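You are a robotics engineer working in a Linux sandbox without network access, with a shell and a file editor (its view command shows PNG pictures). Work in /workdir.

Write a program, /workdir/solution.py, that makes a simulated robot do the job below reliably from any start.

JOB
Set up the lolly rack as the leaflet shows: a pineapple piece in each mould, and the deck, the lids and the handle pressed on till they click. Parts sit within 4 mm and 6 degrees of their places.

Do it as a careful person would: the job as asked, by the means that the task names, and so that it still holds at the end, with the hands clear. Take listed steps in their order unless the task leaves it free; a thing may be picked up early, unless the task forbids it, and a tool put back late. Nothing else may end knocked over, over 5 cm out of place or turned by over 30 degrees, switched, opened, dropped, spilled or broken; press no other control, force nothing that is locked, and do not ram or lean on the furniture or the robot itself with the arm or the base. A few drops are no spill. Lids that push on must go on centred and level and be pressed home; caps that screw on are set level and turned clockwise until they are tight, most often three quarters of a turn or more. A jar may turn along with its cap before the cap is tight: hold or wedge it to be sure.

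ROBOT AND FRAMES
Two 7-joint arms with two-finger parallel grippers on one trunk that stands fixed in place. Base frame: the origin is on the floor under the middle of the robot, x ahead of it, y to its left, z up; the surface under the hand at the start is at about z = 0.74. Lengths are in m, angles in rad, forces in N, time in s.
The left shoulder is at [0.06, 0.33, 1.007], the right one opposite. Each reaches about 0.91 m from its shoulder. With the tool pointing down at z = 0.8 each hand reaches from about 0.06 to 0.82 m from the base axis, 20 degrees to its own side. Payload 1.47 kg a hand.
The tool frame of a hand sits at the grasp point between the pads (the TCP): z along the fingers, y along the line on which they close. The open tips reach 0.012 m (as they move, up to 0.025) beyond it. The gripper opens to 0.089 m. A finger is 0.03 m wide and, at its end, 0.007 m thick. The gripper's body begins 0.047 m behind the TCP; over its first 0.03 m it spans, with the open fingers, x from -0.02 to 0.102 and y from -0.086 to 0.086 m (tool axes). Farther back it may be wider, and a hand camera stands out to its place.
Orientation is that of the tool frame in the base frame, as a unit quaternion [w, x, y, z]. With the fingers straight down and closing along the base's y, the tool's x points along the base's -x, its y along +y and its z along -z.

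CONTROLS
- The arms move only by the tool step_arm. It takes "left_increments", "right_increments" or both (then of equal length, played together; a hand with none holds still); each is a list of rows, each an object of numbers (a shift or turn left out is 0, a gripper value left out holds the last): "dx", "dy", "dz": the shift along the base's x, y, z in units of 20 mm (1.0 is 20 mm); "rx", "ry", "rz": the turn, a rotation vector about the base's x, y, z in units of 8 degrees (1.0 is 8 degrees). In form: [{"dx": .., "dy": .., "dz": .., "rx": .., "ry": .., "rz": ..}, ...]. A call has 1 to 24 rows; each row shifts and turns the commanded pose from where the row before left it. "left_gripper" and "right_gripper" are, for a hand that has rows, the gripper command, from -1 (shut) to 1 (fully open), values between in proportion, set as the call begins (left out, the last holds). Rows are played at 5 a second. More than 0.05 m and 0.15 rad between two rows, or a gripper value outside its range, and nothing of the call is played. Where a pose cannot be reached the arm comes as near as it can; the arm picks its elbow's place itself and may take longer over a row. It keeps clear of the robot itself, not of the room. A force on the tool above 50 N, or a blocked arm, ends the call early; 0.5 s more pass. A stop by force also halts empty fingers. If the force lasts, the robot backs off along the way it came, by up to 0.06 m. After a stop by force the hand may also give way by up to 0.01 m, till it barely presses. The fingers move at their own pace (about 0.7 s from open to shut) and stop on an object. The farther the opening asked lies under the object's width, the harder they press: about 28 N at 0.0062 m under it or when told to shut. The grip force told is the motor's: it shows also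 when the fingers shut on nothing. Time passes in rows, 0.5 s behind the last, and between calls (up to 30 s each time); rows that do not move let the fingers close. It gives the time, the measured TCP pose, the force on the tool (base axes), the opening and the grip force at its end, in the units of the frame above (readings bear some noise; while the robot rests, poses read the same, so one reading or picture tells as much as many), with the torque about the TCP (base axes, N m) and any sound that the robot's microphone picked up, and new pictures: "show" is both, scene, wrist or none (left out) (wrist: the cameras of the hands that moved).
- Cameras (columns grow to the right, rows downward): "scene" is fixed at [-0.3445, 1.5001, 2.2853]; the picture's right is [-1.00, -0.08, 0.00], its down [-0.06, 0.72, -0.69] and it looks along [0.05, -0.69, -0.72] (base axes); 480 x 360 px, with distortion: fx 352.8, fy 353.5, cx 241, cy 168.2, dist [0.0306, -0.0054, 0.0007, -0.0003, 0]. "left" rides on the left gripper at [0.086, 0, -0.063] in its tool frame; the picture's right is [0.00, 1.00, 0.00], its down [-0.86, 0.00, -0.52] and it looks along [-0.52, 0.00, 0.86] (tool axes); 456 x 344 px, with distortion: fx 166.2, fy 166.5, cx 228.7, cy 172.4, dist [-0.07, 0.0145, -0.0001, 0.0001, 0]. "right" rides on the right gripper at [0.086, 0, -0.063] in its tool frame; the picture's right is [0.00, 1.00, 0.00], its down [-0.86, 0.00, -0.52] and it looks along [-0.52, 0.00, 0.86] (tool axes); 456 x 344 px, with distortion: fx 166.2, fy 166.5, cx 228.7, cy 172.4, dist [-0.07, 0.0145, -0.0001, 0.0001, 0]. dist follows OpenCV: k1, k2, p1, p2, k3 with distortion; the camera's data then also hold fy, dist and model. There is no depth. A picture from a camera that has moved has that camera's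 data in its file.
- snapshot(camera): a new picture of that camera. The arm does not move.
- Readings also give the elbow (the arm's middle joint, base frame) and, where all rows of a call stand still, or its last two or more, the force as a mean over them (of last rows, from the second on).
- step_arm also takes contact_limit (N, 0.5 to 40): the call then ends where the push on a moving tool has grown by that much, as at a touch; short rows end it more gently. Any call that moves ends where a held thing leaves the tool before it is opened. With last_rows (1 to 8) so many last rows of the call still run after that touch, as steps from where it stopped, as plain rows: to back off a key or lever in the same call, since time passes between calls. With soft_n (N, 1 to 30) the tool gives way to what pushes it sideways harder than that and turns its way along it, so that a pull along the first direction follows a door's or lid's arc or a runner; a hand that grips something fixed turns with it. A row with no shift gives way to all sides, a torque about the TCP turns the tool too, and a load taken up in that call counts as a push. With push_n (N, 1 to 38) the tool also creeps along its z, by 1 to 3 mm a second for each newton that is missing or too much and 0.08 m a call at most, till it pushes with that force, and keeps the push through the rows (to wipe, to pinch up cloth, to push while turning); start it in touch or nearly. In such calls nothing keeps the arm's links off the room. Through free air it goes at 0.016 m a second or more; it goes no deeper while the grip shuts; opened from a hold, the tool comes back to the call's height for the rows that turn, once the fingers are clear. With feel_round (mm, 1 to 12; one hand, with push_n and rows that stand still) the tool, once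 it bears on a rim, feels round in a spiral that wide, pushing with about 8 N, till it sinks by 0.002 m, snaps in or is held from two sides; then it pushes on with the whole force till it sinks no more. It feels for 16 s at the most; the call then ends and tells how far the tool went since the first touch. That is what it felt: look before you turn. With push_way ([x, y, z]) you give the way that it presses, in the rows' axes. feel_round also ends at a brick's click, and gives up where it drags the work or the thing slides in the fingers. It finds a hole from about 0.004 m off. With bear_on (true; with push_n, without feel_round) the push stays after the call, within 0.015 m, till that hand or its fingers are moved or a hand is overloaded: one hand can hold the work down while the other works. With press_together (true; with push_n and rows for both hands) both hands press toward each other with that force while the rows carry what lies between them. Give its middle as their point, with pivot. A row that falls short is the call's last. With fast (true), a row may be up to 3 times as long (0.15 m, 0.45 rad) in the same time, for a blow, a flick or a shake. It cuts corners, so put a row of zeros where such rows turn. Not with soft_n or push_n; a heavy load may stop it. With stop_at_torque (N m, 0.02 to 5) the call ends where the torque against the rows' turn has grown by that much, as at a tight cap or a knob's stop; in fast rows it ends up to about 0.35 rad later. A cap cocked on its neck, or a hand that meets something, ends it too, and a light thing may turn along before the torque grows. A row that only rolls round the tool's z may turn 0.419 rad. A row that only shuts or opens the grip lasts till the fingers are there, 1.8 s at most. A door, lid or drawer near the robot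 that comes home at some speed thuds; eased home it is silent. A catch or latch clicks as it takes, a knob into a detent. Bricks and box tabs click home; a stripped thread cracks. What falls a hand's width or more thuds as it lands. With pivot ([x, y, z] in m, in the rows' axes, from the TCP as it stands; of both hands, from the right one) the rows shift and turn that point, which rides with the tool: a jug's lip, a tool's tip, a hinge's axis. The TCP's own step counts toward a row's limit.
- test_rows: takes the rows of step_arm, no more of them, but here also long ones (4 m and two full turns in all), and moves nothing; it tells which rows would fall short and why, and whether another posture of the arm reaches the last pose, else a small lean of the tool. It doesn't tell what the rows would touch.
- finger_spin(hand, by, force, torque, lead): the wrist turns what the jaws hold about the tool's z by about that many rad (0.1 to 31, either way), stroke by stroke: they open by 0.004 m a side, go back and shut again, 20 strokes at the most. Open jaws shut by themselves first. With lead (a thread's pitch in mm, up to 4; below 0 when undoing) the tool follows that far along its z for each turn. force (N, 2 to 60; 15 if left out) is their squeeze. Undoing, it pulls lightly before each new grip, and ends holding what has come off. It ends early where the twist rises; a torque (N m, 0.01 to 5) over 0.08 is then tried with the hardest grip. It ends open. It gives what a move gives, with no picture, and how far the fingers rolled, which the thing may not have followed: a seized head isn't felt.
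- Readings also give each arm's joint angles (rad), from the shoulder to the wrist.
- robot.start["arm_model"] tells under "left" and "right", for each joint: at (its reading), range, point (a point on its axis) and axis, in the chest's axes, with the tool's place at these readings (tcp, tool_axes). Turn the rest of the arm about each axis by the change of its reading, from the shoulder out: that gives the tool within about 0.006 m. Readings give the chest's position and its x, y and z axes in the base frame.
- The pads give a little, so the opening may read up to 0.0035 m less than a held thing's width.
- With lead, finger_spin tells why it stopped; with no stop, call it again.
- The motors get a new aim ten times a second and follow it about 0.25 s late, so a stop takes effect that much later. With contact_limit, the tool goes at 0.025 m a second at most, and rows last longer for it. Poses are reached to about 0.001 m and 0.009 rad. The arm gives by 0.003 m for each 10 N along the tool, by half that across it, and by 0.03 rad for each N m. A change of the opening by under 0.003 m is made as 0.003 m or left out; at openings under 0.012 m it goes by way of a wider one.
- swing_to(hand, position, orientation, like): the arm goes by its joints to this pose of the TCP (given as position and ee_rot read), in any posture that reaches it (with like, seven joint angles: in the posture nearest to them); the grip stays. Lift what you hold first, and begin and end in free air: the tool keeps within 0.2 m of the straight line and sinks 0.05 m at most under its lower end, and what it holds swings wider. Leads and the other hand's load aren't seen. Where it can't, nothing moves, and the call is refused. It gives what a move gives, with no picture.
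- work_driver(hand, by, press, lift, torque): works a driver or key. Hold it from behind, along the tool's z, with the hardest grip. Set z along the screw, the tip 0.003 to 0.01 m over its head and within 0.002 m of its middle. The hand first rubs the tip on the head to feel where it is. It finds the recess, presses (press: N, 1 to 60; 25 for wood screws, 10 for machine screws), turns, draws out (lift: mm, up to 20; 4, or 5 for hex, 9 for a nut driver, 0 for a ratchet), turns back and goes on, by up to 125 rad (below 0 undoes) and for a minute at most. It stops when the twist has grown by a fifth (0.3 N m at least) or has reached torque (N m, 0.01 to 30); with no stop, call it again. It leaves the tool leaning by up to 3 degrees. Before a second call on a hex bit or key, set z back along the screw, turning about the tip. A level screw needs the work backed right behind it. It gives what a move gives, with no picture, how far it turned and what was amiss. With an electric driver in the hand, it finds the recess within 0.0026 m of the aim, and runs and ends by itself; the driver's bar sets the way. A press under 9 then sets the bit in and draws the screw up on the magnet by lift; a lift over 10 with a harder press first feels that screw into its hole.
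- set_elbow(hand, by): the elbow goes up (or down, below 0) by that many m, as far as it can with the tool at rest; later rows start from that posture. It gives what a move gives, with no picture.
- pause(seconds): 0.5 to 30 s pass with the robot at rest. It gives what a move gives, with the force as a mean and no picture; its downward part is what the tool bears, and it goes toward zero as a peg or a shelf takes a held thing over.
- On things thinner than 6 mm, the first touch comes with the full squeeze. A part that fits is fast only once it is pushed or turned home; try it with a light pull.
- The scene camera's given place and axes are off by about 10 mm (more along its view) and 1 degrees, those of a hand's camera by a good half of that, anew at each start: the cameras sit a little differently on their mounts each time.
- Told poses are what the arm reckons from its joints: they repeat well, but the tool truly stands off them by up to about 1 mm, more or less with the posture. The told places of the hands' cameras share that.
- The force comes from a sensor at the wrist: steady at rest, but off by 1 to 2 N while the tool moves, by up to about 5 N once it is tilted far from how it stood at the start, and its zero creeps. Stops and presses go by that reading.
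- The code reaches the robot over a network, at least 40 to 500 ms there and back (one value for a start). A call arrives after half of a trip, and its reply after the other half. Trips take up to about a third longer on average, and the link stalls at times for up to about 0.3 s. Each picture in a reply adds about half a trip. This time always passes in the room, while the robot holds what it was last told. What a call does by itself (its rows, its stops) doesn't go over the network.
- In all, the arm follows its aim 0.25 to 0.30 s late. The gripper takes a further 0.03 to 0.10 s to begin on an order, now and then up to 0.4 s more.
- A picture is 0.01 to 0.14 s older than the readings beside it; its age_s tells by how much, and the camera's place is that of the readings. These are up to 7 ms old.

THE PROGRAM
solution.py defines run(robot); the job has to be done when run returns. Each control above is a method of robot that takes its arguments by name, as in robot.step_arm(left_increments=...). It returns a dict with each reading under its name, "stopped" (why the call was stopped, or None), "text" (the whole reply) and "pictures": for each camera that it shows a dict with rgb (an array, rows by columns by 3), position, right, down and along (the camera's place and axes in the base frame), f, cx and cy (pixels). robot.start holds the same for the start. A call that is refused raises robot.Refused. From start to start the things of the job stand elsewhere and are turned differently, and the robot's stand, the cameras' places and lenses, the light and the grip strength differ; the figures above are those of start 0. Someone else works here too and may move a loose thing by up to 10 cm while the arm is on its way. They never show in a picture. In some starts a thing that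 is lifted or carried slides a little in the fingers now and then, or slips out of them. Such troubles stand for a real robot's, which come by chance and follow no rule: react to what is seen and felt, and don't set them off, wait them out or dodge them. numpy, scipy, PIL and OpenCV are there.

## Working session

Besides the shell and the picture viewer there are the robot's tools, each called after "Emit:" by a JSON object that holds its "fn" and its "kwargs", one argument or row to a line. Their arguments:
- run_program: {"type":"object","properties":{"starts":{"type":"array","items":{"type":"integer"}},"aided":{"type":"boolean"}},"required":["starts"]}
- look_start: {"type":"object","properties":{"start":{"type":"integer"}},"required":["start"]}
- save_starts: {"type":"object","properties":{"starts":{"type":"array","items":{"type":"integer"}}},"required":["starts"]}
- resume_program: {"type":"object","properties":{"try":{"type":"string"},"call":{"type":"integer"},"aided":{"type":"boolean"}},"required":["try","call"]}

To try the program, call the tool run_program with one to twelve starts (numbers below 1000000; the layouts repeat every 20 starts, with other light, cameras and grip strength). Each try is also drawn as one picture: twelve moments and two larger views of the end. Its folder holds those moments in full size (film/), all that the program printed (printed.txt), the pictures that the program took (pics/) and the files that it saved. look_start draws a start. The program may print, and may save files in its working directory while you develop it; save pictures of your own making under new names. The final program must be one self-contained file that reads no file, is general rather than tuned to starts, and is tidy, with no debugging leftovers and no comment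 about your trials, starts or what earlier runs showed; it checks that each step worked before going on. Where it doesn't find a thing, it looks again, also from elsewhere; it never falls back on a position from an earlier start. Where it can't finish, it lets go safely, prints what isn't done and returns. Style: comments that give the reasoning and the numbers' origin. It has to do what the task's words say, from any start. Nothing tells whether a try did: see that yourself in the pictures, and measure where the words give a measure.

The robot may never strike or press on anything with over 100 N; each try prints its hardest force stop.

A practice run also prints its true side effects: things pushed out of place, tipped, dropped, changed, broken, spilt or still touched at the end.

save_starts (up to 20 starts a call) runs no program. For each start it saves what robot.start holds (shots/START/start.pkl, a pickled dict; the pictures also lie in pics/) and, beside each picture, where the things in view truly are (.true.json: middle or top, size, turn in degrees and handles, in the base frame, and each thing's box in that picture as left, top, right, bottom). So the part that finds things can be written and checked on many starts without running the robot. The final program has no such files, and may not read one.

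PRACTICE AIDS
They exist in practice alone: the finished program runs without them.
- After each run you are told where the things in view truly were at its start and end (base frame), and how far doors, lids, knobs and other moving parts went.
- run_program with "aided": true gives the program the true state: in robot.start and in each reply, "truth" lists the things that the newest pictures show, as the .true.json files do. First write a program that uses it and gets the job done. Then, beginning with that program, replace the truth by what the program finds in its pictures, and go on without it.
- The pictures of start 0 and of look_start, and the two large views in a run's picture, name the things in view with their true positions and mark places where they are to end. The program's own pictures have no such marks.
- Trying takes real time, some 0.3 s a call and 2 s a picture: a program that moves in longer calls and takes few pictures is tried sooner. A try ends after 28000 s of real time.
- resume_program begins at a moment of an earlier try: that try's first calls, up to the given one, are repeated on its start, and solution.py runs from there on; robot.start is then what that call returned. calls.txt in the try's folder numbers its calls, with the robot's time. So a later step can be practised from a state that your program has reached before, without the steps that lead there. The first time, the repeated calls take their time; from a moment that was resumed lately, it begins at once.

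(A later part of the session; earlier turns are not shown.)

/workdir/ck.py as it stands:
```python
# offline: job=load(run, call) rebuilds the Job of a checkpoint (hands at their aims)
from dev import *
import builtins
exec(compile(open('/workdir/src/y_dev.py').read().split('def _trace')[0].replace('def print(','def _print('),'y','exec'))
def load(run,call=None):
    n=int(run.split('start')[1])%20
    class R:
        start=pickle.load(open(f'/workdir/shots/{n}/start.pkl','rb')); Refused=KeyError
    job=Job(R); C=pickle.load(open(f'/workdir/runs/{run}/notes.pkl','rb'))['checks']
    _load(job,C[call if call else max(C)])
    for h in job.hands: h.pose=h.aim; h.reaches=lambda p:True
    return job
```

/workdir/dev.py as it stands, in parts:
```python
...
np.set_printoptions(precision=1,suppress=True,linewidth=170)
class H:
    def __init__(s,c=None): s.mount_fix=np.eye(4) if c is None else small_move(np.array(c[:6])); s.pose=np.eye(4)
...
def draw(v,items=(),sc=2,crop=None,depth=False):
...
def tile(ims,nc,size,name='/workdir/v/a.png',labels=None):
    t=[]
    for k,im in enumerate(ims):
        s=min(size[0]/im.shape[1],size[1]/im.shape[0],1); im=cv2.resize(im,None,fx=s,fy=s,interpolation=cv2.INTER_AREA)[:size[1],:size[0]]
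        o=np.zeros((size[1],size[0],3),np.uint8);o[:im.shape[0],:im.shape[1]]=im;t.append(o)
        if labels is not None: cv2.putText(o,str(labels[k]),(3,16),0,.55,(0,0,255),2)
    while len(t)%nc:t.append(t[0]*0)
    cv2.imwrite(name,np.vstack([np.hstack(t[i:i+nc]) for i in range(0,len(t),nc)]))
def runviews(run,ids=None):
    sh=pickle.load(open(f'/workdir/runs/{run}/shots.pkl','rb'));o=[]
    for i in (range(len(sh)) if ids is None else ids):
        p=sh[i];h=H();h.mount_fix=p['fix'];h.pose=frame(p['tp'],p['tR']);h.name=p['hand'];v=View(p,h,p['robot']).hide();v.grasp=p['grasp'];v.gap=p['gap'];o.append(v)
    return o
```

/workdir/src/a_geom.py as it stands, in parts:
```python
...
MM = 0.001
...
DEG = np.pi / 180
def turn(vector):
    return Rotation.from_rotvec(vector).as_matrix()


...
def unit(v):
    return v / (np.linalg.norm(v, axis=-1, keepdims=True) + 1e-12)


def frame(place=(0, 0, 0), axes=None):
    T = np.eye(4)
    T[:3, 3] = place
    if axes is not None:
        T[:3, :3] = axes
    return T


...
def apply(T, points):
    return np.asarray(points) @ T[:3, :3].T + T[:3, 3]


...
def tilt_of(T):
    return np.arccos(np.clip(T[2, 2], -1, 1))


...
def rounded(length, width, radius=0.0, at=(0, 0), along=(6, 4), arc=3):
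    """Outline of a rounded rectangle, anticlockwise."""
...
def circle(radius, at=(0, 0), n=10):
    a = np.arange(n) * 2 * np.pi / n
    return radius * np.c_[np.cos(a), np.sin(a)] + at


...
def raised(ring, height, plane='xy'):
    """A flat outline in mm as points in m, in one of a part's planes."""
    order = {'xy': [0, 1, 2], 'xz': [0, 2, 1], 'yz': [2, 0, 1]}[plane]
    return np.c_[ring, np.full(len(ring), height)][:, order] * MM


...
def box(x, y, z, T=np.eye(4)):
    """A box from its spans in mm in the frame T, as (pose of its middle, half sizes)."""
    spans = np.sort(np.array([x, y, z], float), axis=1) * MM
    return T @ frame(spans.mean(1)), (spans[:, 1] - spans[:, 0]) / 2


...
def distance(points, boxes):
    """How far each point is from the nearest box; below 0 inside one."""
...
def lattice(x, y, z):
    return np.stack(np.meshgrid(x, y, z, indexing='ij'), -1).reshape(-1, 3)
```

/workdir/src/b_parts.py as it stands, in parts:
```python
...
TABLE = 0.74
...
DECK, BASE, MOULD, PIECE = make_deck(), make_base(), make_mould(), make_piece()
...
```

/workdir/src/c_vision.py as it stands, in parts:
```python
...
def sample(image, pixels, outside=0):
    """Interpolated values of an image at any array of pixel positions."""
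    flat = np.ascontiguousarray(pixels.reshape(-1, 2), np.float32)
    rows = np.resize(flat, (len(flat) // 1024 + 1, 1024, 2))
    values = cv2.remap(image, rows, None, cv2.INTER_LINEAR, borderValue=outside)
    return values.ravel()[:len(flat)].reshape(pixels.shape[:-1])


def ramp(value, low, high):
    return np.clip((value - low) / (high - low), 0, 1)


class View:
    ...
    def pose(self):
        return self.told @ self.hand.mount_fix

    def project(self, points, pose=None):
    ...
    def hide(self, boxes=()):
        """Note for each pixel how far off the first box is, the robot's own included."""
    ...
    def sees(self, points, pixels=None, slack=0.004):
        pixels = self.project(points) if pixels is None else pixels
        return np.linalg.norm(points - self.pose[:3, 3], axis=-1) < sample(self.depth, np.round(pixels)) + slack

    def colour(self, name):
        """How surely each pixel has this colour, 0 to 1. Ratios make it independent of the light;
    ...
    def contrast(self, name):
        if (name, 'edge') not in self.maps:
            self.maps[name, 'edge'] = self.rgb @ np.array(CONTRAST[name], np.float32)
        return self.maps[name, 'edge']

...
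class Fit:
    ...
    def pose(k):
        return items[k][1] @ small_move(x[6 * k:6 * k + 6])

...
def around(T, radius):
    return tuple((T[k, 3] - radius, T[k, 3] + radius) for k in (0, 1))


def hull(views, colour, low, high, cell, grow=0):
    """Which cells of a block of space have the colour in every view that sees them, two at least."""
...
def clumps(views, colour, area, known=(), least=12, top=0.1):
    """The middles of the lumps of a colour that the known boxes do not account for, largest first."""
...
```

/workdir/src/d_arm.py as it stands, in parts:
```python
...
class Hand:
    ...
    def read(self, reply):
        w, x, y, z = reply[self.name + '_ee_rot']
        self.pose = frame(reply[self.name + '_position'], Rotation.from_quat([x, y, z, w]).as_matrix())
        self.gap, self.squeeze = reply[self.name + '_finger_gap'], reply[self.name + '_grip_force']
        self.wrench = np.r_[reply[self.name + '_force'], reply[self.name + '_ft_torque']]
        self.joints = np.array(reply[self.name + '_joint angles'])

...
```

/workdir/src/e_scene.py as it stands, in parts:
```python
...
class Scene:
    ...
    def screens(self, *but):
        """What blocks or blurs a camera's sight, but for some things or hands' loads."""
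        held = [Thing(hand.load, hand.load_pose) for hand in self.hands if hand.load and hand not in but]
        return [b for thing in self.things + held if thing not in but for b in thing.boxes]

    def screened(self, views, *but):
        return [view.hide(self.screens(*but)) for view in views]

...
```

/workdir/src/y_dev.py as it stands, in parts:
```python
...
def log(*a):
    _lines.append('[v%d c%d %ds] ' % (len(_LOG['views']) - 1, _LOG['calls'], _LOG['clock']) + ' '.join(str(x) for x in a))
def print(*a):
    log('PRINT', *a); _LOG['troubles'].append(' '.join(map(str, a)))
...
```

View /workdir/v/a.png

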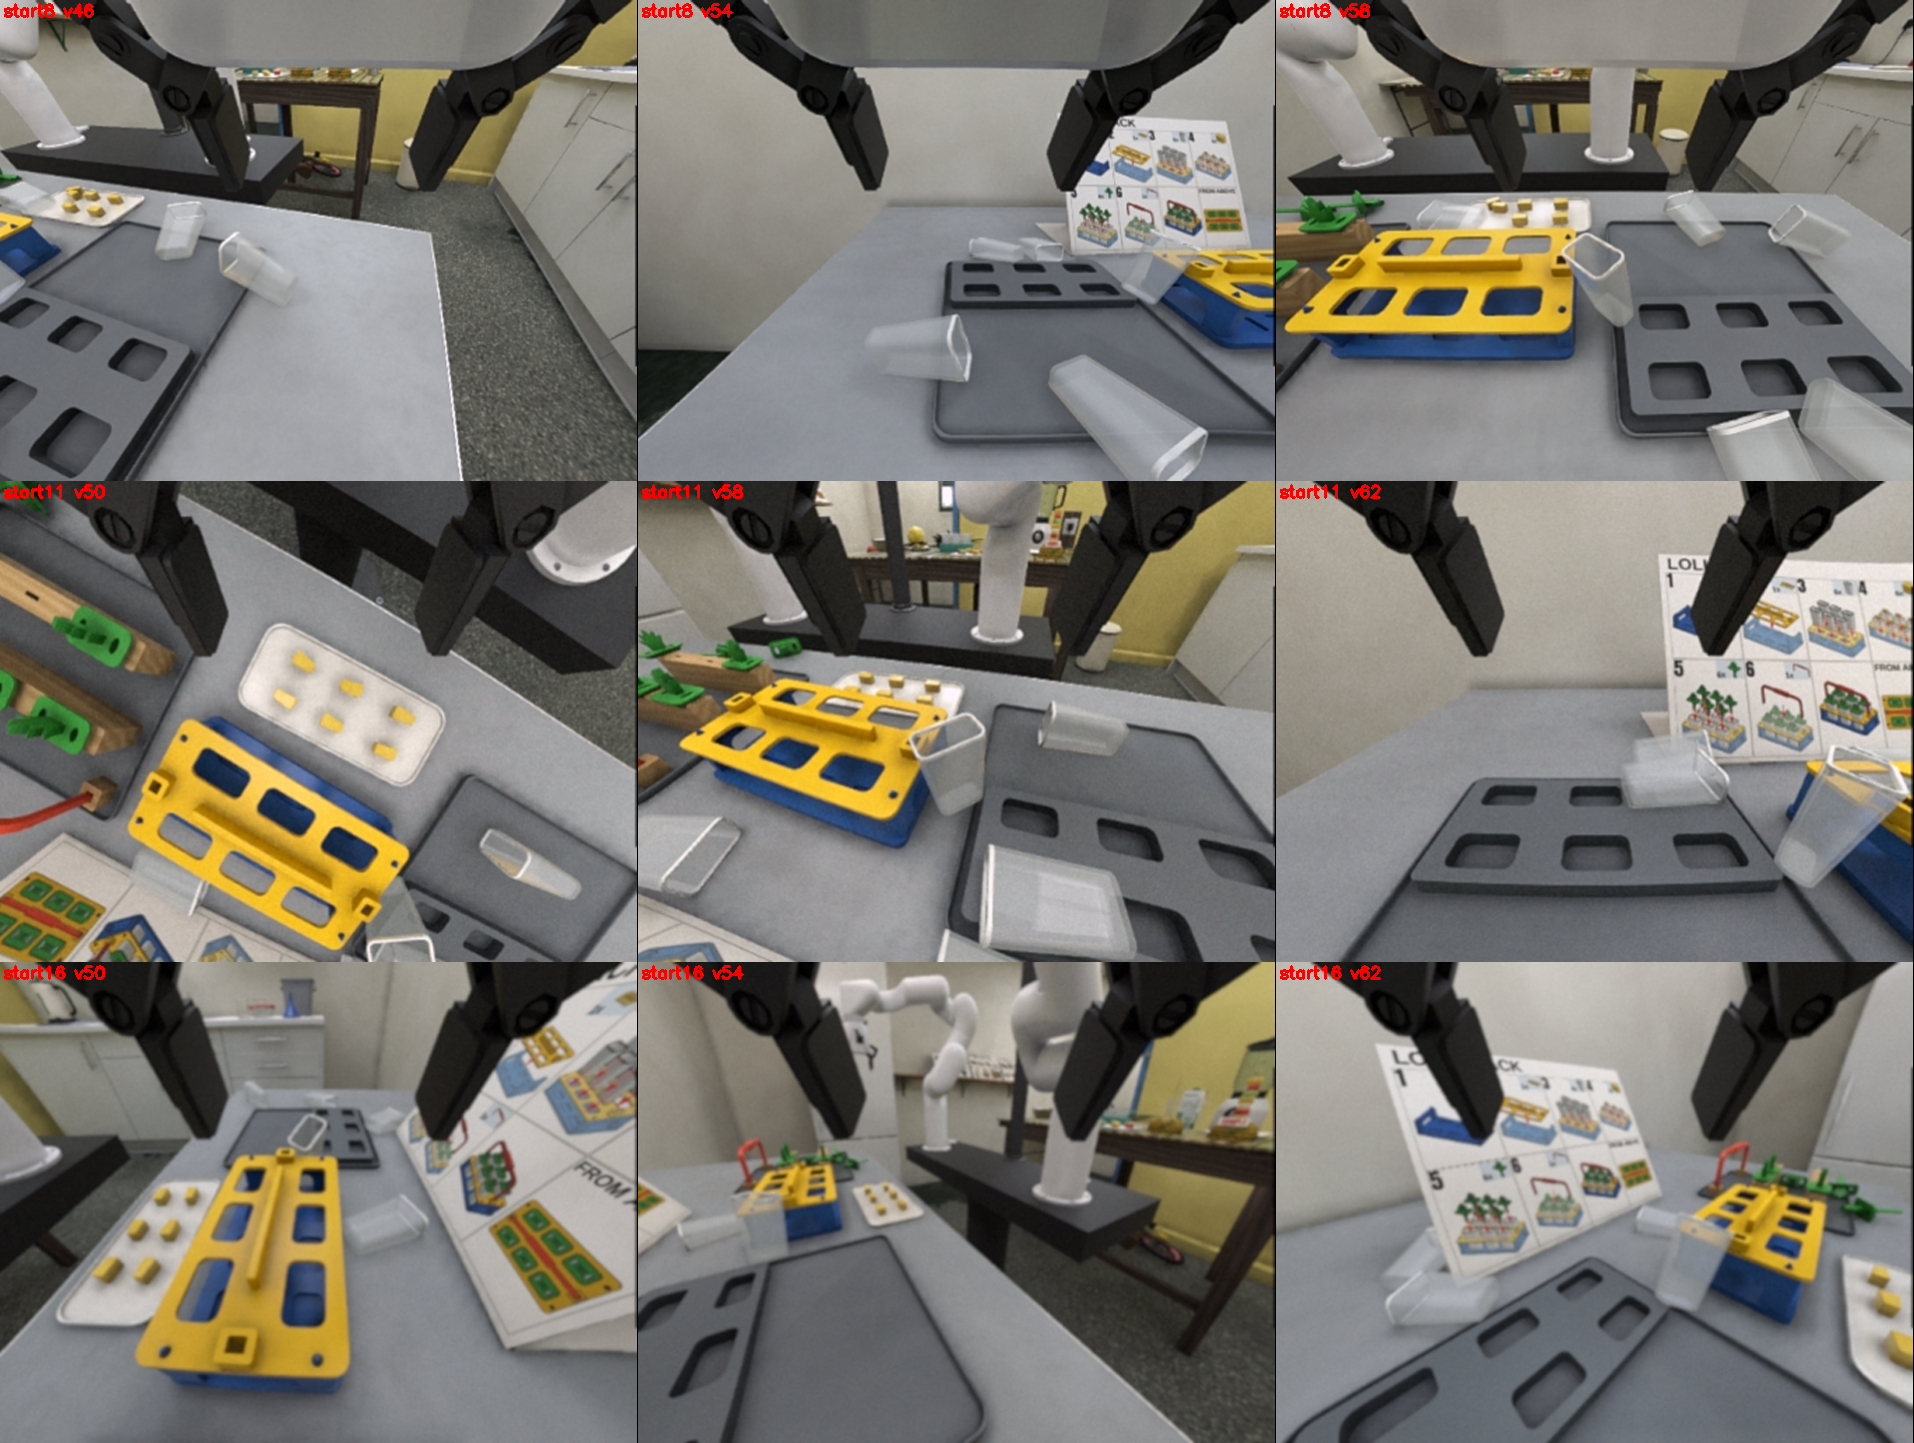

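```bash
cd /workdir && cat > t24.py <<'E'
from dev import *
ims=[]
for run,n in (('020_start8',54),('020_start11',50),('020_start16',50),('018_start7',78)):
    v=runviews(run,[n])[0]
    pale=cv2.GaussianBlur(v.rgb,(0,0),.7).min(2)
    o=cv2.morphologyEx(pale,cv2.MORPH_OPEN,cv2.getStructuringElement(cv2.MORPH_ELLIPSE,(61,61)))
    m=ramp((pale-o)/(pale+25),.03,.1)
    o=cv2.morphologyEx(pale,cv2.MORPH_OPEN,cv2.getStructuringElement(cv2.MORPH_ELLIPSE,(7,7)))
    r=ramp((pale-o)/(pale+25),.015,.08)
    ims+=[draw(v,(),1)]+[cv2.cvtColor((x[::-1,::-1]*255).astype('u1'),cv2.COLOR_GRAY2BGR) for x in (v.colour('rim'),r,m)]
tile(ims,4,(456,344))
E
python t24.py
```

```text
(no output)
```

View /workdir/v/a.png

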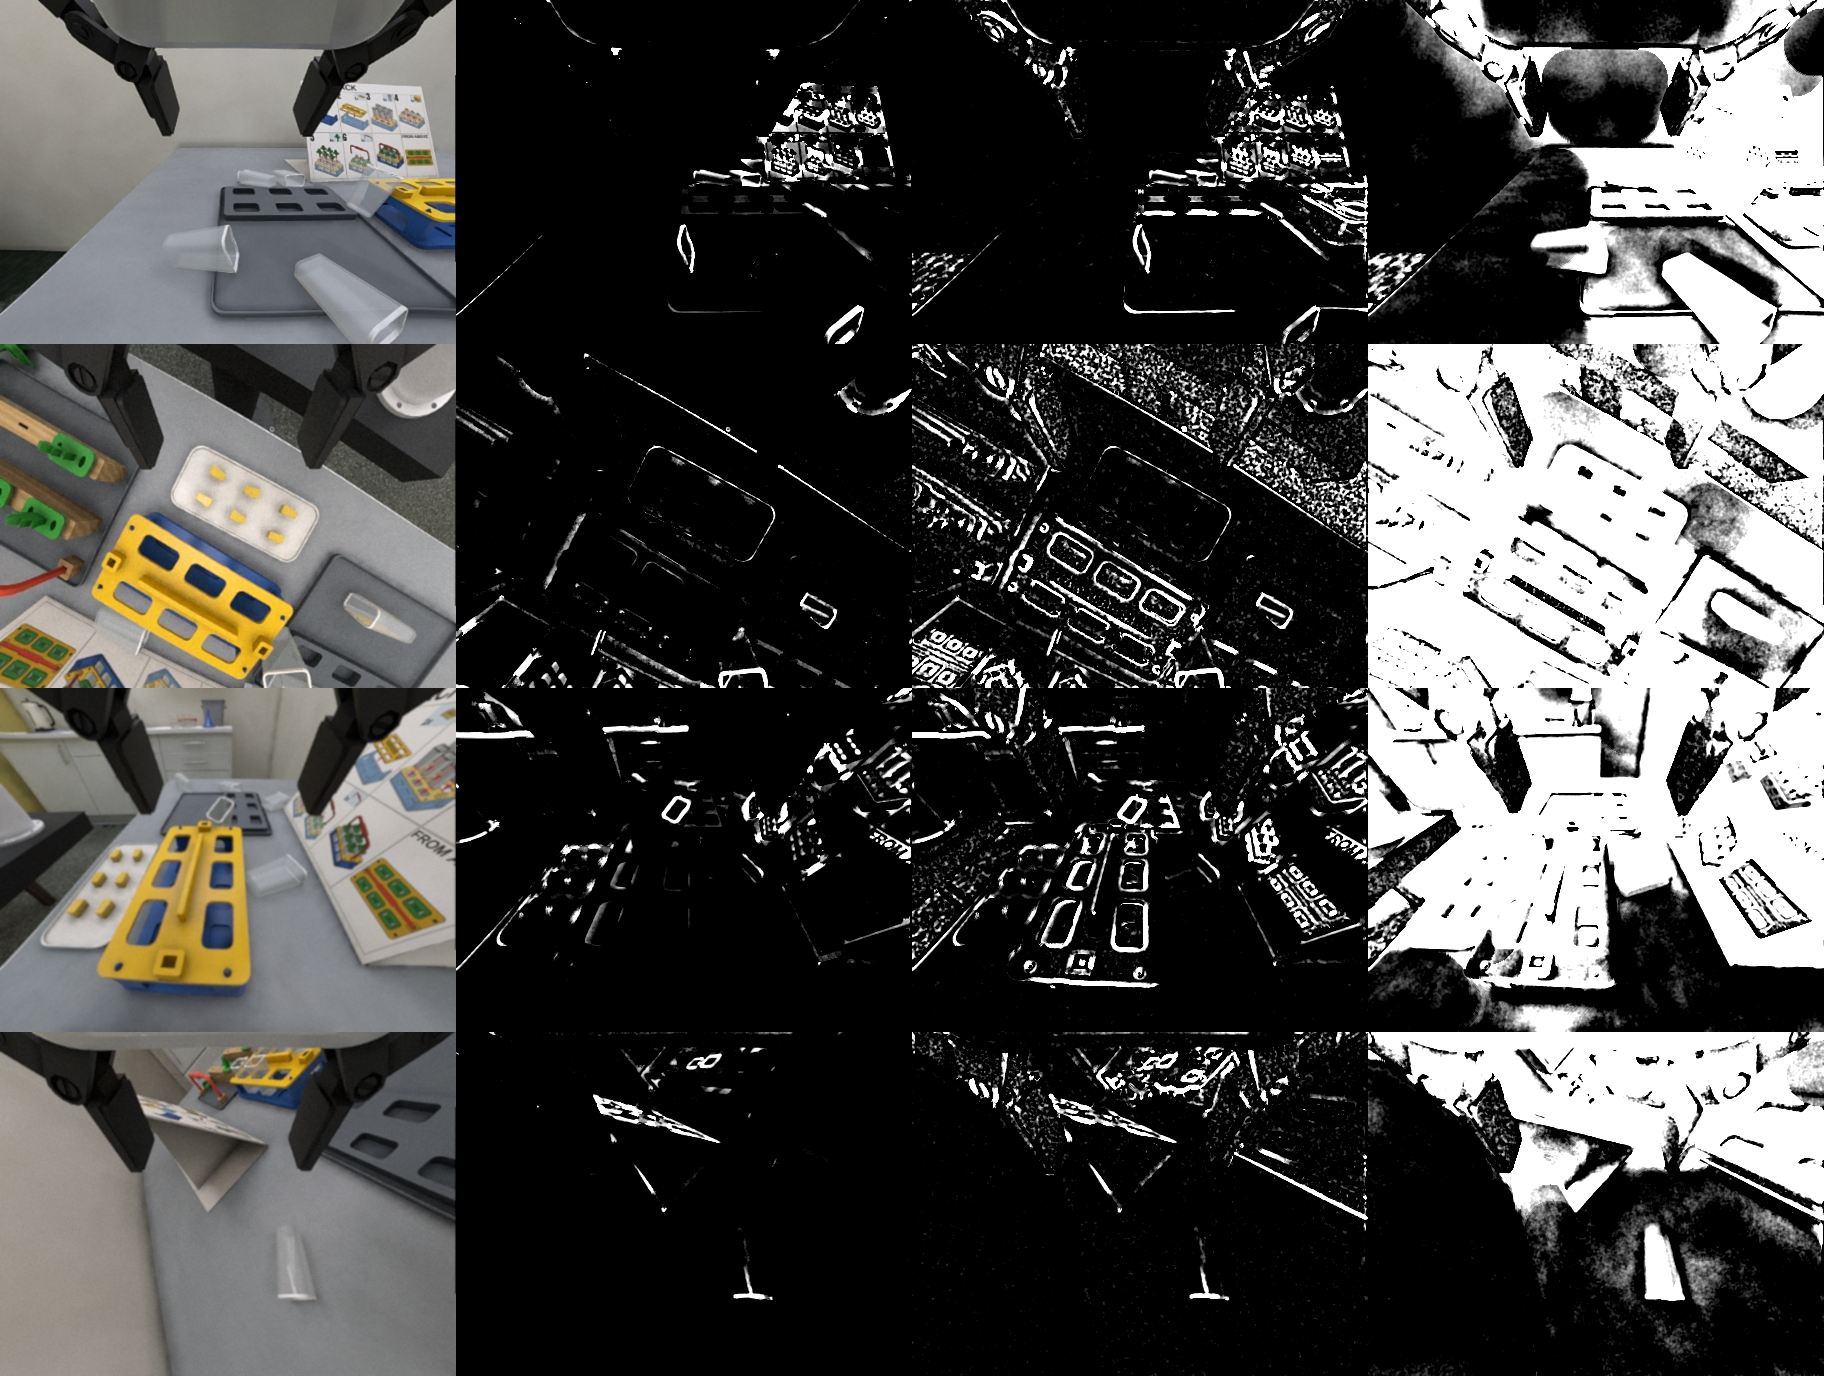

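```bash
cd /workdir && cat > t25.py <<'E'
from ck import *
import sys
def final_truth(run):
    sh=pickle.load(open(f'runs/{run}/shots.pkl','rb'));T={}
    first=[int(l[2:].split()[0]) for l in open(f'runs/{run}/log.txt') if 'SPOT' in l][0]+1
    for p in sh[first:]:
        for t in p['truth'] or []:
            if 'tall' in t['name'] or 'tray' in t['name'] or 'dish' in t['name']: T[tuple(t['centre'])]=t
    return first,list(T.values())
RUNS=['020_start%d'%n for n in (0,3,8,11,13,16)]
if __name__=='__main__':
  for r in RUNS:
    f,T=final_truth(r);print(r,f,[(t['centre'][2],t['tilt']) for t in T if 'tall' in t['name']],[(t['name'],t['size'],t['centre']) for t in T if 'tall' not in t['name']])
E
python t25.py
```

```text
020_start0 39 [(0.014, 87), (0.759, 86), (0.754, 87), (0.758, 87), (0.771, 89), (0.772, 87)] [('mould tray', [0.27, 0.27, 0.018], [0.539, 0.512, 0.749]), ('long fruit dish', [0.22, 0.1, 0.008], [0.388, 0.197, 0.744])]
020_start3 39 [(0.014, 87), (0.759, 85), (0.782, 0), (0.776, 76), (0.765, 97), (0.759, 86)] []
020_start8 39 [(0.772, 74), (0.762, 87), (0.764, 80), (0.797, 16), (0.765, 97), (0.76, 79)] [('mould tray', [0.27, 0.27, 0.018], [0.495, 0.442, 0.749])]
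020_start11 39 [(0.014, 87), (0.754, 87), (0.764, 86), (0.768, 87), (0.792, 7), (0.772, 87)] [('mould tray', [0.27, 0.27, 0.018], [0.49, 0.5, 0.749]), ('long fruit dish', [0.22, 0.1, 0.008], [0.365, 0.204, 0.744])]
020_start13 39 [(0.014, 87), (0.761, 79), (0.758, 87), (0.762, 93), (0.77, 103), (0.754, 87)] [('mould tray', [0.27, 0.27, 0.018], [0.492, 0.454, 0.749]), ('long fruit dish', [0.22, 0.1, 0.008], [0.347, 0.181, 0.744])]
020_start16 39 [(0.754, 87), (0.754, 87), (0.764, 87), (0.79, 30), (0.76, 93), (0.756, 85)] []
```

```bash
cd /workdir && cat > m9.py <<'E'
def mould_match(views, places, axes):
    """How well moulds in these poses agree with the views, about 0 to 1: half of it for the white
    rim, half for the body, which is a little paler than what lies beside it."""
    ring = places[:, None] + MOULD.points @ axes.swapaxes(1, 2)
    depths = np.linspace(-0.012, -0.078, 7)
    spine = places[:, None] + depths[:, None] * axes[:, None, :, 2]
    sums = np.zeros((4, len(places)))
    for view in views:
        across = unit(np.cross(axes[:, :, 2], places - view.pose[:3, 3]))
        # Half the body's width as seen: its rounded section tapers by 3 degrees a side.
        sides = np.abs((across[:, None] @ axes)[:, 0, :2])
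        half = (sides @ (0.0195, 0.0085) + 0.007)[:, None] + 0.052 * depths * sides.sum(1)[:, None] ** 0.5
        seen = view.sees(ring)
        sums[:2] += (seen * sample(view.colour('rim'), view.project(ring))).mean(1), seen.mean(1)
        for side in (across, -across):
            inner, outer = (spine + (half + step)[..., None] * side[:, None] for step in (-0.002, 0.002))
            seen = view.sees(outer)
            a, b = (sample(view.contrast('rim'), view.project(points)) for points in (inner, outer))
            sums[2:] += (seen * np.clip((a - b) / (b + 25) / 0.05, -1, 1)).mean(1) / 2, seen.mean(1) / 2
    return sums[0] / (sums[1] + 0.3), sums[2] / (sums[3] + 0.3)


def breed(cost_of, places, axes, size, rounds=50):
    cost, chance = cost_of(places, axes), np.random.default_rng(0)
    for k in range(rounds):
        if k in (0, 8, 20):
            keep = np.argsort(cost)[:len(cost) // 4]
            places, axes, cost = places[keep], axes[keep], cost[keep]
        step = chance.normal(size=(len(cost), 6)) * 0.25 * 0.95 ** k
        new_places, new_axes = places + step[:, :3] * size / 4, turn(step[:, 3:]) @ axes
        new_cost = cost_of(new_places, new_axes)
        better = new_cost < cost
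        places[better], axes[better], cost[better] = new_places[better], new_axes[better], new_cost[better]
    order = np.argsort(cost)
    return places[order], axes[order], cost[order]


def locate_mould(views, point, known=()):
    low, cell = point - 0.04, 0.002
    seeds = low + cell * np.argwhere(hull(views, 'rim', low, point + 0.04, cell, grow=1))
    seeds = seeds[(seeds[:, 2] > TABLE + 0.012) & (distance(seeds, known) > 0.003)]
    if len(seeds) < 5: return None
    chance = np.random.default_rng(len(seeds))
    axes = Rotation.from_quat(chance.normal(size=(8000, 4))).as_matrix()
    places = chance.choice(seeds, 8000) - (axes @ chance.choice(MOULD.points, 8000)[..., None])[..., 0]
    corners = np.vstack([lattice((-22, 22), (-11, 11), (-85,)), lattice((-25, 25), (-14, 14), (0,))]) * MM
    def cost_of(places, axes):
        low = (places[:, None] + corners @ axes.swapaxes(1, 2))[..., 2].min(1) - TABLE
        return 40 * np.maximum(-0.002 - low, 0) - sum(mould_match(views, places, axes))
    keep = np.flatnonzero((places[:, None] + corners @ axes.swapaxes(1, 2))[..., 2].min(1) > TABLE - .01)[:4000]
    places, axes, cost = breed(cost_of, places[keep], axes[keep], 0.05, 70)
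    return frame(places[0], axes[0]), np.array(mould_match(views, places[:1], axes[:1]))[:, 0]
E
cat > t26.py <<'E'
from t25 import *
exec(open('m9.py').read())
from multiprocessing import Pool
def one(r):
    f,T=final_truth(r);T=[t for t in T if 'tall' in t['name'] and t['centre'][2]>.7]
    job=load(r);V=runviews(r,range(f,f+24));out=[]
    job.things=[t for t in job.things if t.part is not MOULD]
    for v in V: v.hide(job.screens())
    C=np.array([t['centre'] for t in T])
    for k in range(6):
        vs=V[4*k:4*k+4]
        aim=np.array([float(x) for x in [l for l in open(f'/workdir/runs/{r}/log.txt') if 'SPOT' in l][k].split('[')[2].strip()[:-1].split()])
        t0=time.time()
        L=clumps(vs,'rim',around(frame(aim),.22),job.screens()+[box((0,2000),(-2000,2000),(-10,6),frame(Z*TABLE))],least=6)
        near=[i for i,c in enumerate(C) if np.linalg.norm((c-aim)[:2])<.18]
        row=[];got=set()
        for p in L[:8]:
            o=locate_mould(vs,p,job.screens())
            if o is None: row.append('none');continue
            P,s=o;mid=apply(P,-.0425*Z);d=np.linalg.norm(C-mid,axis=1);i=d.argmin()
            row.append('%s%.2f/%.2f'%('#%d %.1fmm %+.0f '%(i,d[i]*1000,tilt_of(P)/DEG-T[i]['tilt']) if d[i]<.03 else 'x',*s))
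        out.append('%s %d near%s n%d %.0fs: %s'%(r[4:],k,near,len(L),time.time()-t0,' | '.join(row)))
    return '\n'.join(out)
if __name__=='__main__': print('\n'.join(Pool(6).map(one,RUNS)))
E
nproc; time python t26.py
```

```text
2multiprocessing.pool.RemoteTraceback: 
"""
Traceback (most recent call last):
  File "/workdir/t26.py", line 6, in one
    job=load(r);V=runviews(r,range(f,f+24));out=[]
                  ~~~~~~~~^^^^^^^^^^^^^^^^^
  File "/workdir/dev.py", line 43, in runviews
    p=sh[i];h=H();h.mount_fix=p['fix'];h.pose=frame(p['tp'],p['tR']);h.name=p['hand'];v=View(p,h,p['robot']).hide();v.grasp=p['grasp'];v.gap=p['gap'];o.append(v)
                                                                                        ~~~~^^^^^^^^^^^^^^^^
  File "y", line 17, in _keep
AttributeError: 'H' object has no attribute 'gap'
"""

The above exception was the direct cause of the following exception:

Traceback (most recent call last):
  File "/workdir/t26.py", line 24, in <module>
    if __name__=='__main__': print('\n'.join(Pool(6).map(one,RUNS)))
                                             ~~~~~~~~~~~^^^^^^^^^^
AttributeError: 'H' object has no attribute 'gap'

real	0m0.747s
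user	0m0.670s
sys	0m0.209s
```

```bash
cd /workdir && sed -i "s/^class H:/class H:\n    gap=0; load=None/" dev.py && sed -i 's/Pool(6)/Pool(2)/' t26.py && time python t26.py
```

```text
start0 0 near[1, 4] n8 5s: x0.52/0.81 | #2 3.0mm +6 0.52/0.88 | x0.26/0.44 | #1 11.7mm -5 0.16/0.85 | x0.13/0.46 | #3 2.5mm +5 0.28/0.91 | #4 19.7mm -3 0.24/0.66 | x0.49/0.77
start0 1 near[] n2 1s: #4 2.2mm -0 0.65/0.89 | x0.02/0.66
start0 2 near[3] n13 5s: x0.34/0.74 | x0.62/0.41 | x0.26/0.77 | x0.27/0.77 | #3 5.1mm +4 0.25/0.82 | x0.20/0.66 | x0.16/0.84 | x0.05/0.74
start0 3 near[2, 4] n7 4s: x0.31/0.79 | #4 4.5mm +4 0.64/0.93 | x0.70/0.60 | x0.14/0.63 | x0.67/0.67 | x0.32/0.83 | x0.27/0.46
start0 4 near[2, 3, 4] n6 4s: x0.57/0.74 | #4 5.3mm -5 0.50/0.90 | #3 2.6mm +4 0.20/0.89 | #3 12.1mm +4 0.11/0.78 | x0.04/0.59 | #4 12.8mm +26 0.10/0.80
start0 5 near[1, 2, 3, 4] n9 5s: x0.47/0.72 | #4 1.5mm -0 0.46/0.92 | x0.41/0.71 | #1 7.8mm +2 0.06/0.90 | x0.44/0.24 | x0.40/0.63 | #4 21.5mm +14 0.41/0.61 | #2 1.2mm -1 0.49/0.88
start3 0 near[1, 3, 4] n7 4s: x0.50/0.80 | x0.28/0.88 | x0.63/0.37 | #4 5.3mm +1 0.39/0.90 | x0.25/0.42 | #3 1.7mm -1 0.45/0.89 | #3 13.1mm -25 0.14/0.73
start3 1 near[2] n4 3s: x0.54/0.58 | #2 0.7mm -0 0.41/0.90 | #2 4.3mm -6 0.48/0.88 | x0.04/0.81
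start3 2 near[0] n11 5s: #4 11.0mm +2 0.61/0.66 | x0.40/0.71 | x0.43/0.62 | x0.31/0.74 | x0.07/0.73 | x0.15/0.85 | x0.14/0.78 | #4 6.3mm -10 0.61/0.76
start3 3 near[2] n6 4s: x0.30/0.76 | x0.24/0.69 | x0.07/0.66 | x0.27/0.81 | x0.26/0.81 | x0.27/0.66
start3 4 near[4] n8 5s: x0.53/0.71 | x0.38/0.76 | x0.59/0.20 | x0.38/0.71 | x0.27/0.81 | x0.06/0.58 | x0.07/0.59 | x0.57/0.68
start3 5 near[1, 3, 4] n10 5s: x0.44/0.62 | x0.18/0.80 | x0.55/0.44 | x0.35/0.77 | #4 1.6mm +1 0.35/0.91 | #3 2.2mm -6 0.25/0.79 | #3 3.5mm -1 0.40/0.83 | #4 26.5mm +9 0.11/0.48
start8 0 near[4, 5] n4 3s: x0.65/0.61 | #5 2.0mm +0 0.81/0.91 | #4 2.2mm +2 0.46/0.93 | #3 26.5mm +129 0.18/0.72
start8 1 near[0] n10 5s: #4 23.6mm -28 0.40/0.84 | x0.15/0.67 | #0 1.0mm +2 0.55/0.91 | #0 1.0mm +2 0.61/0.86 | #2 1.9mm -0 0.43/0.92 | x0.09/0.76 | #4 4.5mm -1 0.42/0.88 | x0.02/0.73
start8 2 near[1, 3] n14 5s: x0.44/0.79 | x0.45/0.73 | x0.22/0.57 | #1 5.9mm -4 0.40/0.60 | #3 3.1mm -1 0.48/0.74 | x0.25/0.70 | x0.16/0.70 | #3 13.4mm -7 0.56/0.52
start8 3 near[0, 2] n9 5s: x0.59/0.76 | x0.29/0.69 | #3 8.0mm +3 0.57/0.67 | x0.41/0.73 | #2 1.5mm -1 0.42/0.84 | #4 4.4mm -3 0.26/0.89 | #0 1.7mm +1 0.68/0.80 | x0.03/0.72
start8 4 near[3] n11 5s: x0.62/0.74 | x0.39/0.71 | x0.33/0.79 | x0.34/0.64 | #2 1.7mm -1 0.46/0.85 | #3 2.5mm +1 0.91/0.41 | x0.38/0.75 | #5 3.7mm -3 0.43/0.86
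start8 5 near[3, 4, 5] n11 5s: x0.51/0.84 | x0.64/0.49 | #0 4.6mm -0 0.43/0.83 | x0.52/0.80 | #4 2.5mm -5 0.24/0.91 | x0.46/0.84 | #5 1.6mm +1 0.61/0.87 | x0.60/0.63
start11 0 near[1, 4] n10 5s: #3 5.8mm +6 0.77/0.89 | x0.59/0.81 | #4 0.7mm -2 0.57/0.84 | x0.26/0.58 | #2 14.2mm -18 0.23/0.78 | x0.74/0.71 | x0.50/0.63 | x0.22/0.72
start11 1 near[] n3 2s: x0.64/0.60 | x0.09/0.60 | x0.30/0.76
start11 2 near[0] n10 5s: #3 7.7mm +3 0.31/0.77 | x0.31/0.66 | x0.48/0.59 | #4 5.7mm +4 0.45/0.66 | x0.48/0.66 | x0.36/0.83 | #3 3.7mm +1 0.72/0.79 | #3 9.4mm +13 0.50/0.75
start11 3 near[2] n7 5s: x0.46/0.68 | #2 2.6mm -7 0.23/0.92 | x0.08/0.60 | x0.06/0.72 | x0.38/0.76 | x0.24/0.83 | x0.46/0.58
start11 4 near[1, 2, 3, 4] n11 5s: x0.46/0.78 | #3 2.9mm -1 0.91/0.76 | x0.37/0.66 | #4 2.1mm -1 0.48/0.80 | x0.21/0.77 | x0.39/0.70 | x0.18/0.67 | x0.11/0.71
start11 5 near[1, 2, 3, 4] n9 5s: x0.42/0.72 | #3 0.6mm +2 0.76/0.88 | #4 1.6mm +0 0.53/0.78 | #2 9.7mm -1 0.30/0.85 | #2 3.4mm -1 0.33/0.89 | x0.20/0.71 | x0.18/0.75 | #2 8.0mm -3 0.23/0.89
start13 0 near[4] n13 5s: x0.53/0.82 | x0.19/0.72 | #2 9.5mm -13 0.16/0.86 | x0.21/0.68 | #4 1.0mm -1 0.30/0.85 | #2 7.3mm -5 0.35/0.89 | #1 1.0mm +2 0.52/0.86 | x0.09/0.63
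start13 1 near[1] n3 2s: #1 14.5mm -4 0.53/0.85 | #3 29.8mm -4 0.36/0.76 | #1 14.3mm +6 0.12/0.85
start13 2 near[] n16 5s: x0.43/0.77 | x0.13/0.78 | x0.13/0.80 | #0 1.2mm +1 0.33/0.79 | x0.59/0.54 | x0.30/0.76 | x0.17/0.72 | x0.28/0.75
start13 3 near[1, 2, 3] n2 1s: #3 0.7mm -0 0.47/0.90 | #1 2.3mm -7 0.34/0.89
start13 4 near[2, 3] n6 4s: x0.40/0.83 | #2 2.4mm -11 0.35/0.89 | x0.24/0.64 | #2 13.4mm -18 0.39/0.88 | #1 8.1mm +3 0.34/0.79 | x0.08/0.72
start13 5 near[1, 2, 3] n11 5s: x0.73/0.78 | #3 5.1mm +1 0.30/0.91 | #1 2.8mm +0 0.59/0.90 | x0.12/0.54 | x0.10/0.52 | #2 1.5mm -2 0.34/0.92 | x0.11/0.60 | x0.29/0.73
start16 0 near[4, 5] n5 3s: x0.48/0.80 | x0.36/0.83 | #0 5.6mm +4 0.52/0.43 | #4 2.8mm -4 0.31/0.89 | #3 6.8mm +139 0.06/0.88
start16 1 near[0, 2] n7 5s: x0.39/0.75 | x0.51/0.70 | #0 6.9mm -3 0.17/0.82 | x0.26/0.79 | x0.30/0.38 | x0.05/0.65 | x0.47/0.70
start16 2 near[1] n9 5s: x0.59/0.51 | x0.61/0.81 | #1 16.1mm -11 0.22/0.62 | x0.23/0.72 | x0.28/0.70 | x0.27/0.78 | x0.58/0.60 | x0.13/0.81
start16 3 near[2] n5 3s: x0.42/0.79 | x0.41/0.77 | #0 1.3mm +0 0.46/0.83 | x0.37/0.85 | x0.11/0.64
start16 4 near[1, 3] n14 5s: x0.28/0.79 | x0.35/0.79 | x0.26/0.71 | x0.39/0.76 | #3 5.3mm +7 0.78/0.61 | x0.35/0.58 | #1 9.8mm +3 0.41/0.89 | x0.33/0.82
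start16 5 near[3, 4] n6 4s: x0.55/0.60 | x0.63/0.48 | #0 3.6mm -4 0.30/0.79 | #3 1.3mm +1 0.57/0.82 | #4 1.9mm -5 0.24/0.72 | x0.05/0.82
real	1m22.775s
user	2m35.422s
sys	0m5.362s
```

```bash
cd /workdir && cat > t27.py <<'E'
from t25 import *
exec(open('m9.py').read())
def wire(v,P,sz=.085):
    ring=apply(P,MOULD.points);bot=apply(P,raised(rounded(45,23,6),-85))
    px=v.project(apply(P,-.04*Z));r=int(sz/np.linalg.norm(v.pose[:3,3]-P[:3,3])*166)
    M=np.array([[150/r,0,150-px[0]*150/r],[0,150/r,150-px[1]*150/r]])
    im=cv2.warpAffine(np.clip(v.rgb[:,:,::-1],0,255).astype('u1'),M,(300,300),flags=cv2.INTER_CUBIC)
    for pts,c in ((ring,(255,0,255)),(bot,(0,255,255))):
        for q in v.project(pts)@M[:,:2].T+M[:,2]: cv2.circle(im,(int(q[0]),int(q[1])),1,c,-1)
    return np.ascontiguousarray(im[::-1,::-1])
if __name__=='__main__':
  ims=[];lab=[]
  for r,k,js in (('020_start13',5,(0,)),('020_start8',5,(0,3,5)),('020_start11',0,(1,5)),('020_start16',2,(1,)),('020_start3',0,(0,)),('020_start0',0,(0,))):
    f,T=final_truth(r);job=load(r);job.things=[t for t in job.things if t.part is not MOULD]
    vs=job.screened(runviews(r,range(f+4*k,f+4*k+4)))
    aim=np.array([float(x) for x in [l for l in open(f'/workdir/runs/{r}/log.txt') if 'SPOT' in l][k].split('[')[2].strip()[:-1].split()])
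    L=clumps(vs,'rim',around(frame(aim),.22),job.screens()+[box((0,2000),(-2000,2000),(-10,6),frame(Z*TABLE))],least=6)
    for j in js:
        P,s=locate_mould(vs,L[j],job.screens());ims+=[wire(v,P) for v in vs[:2]];lab+=[r[9:]+' z%.0f'%(P[2,3]*1000),'%.2f %.2f'%tuple(s)]
  tile(ims,6,(300,300),labels=lab)
E
python t27.py
```

```text
(no output)
```

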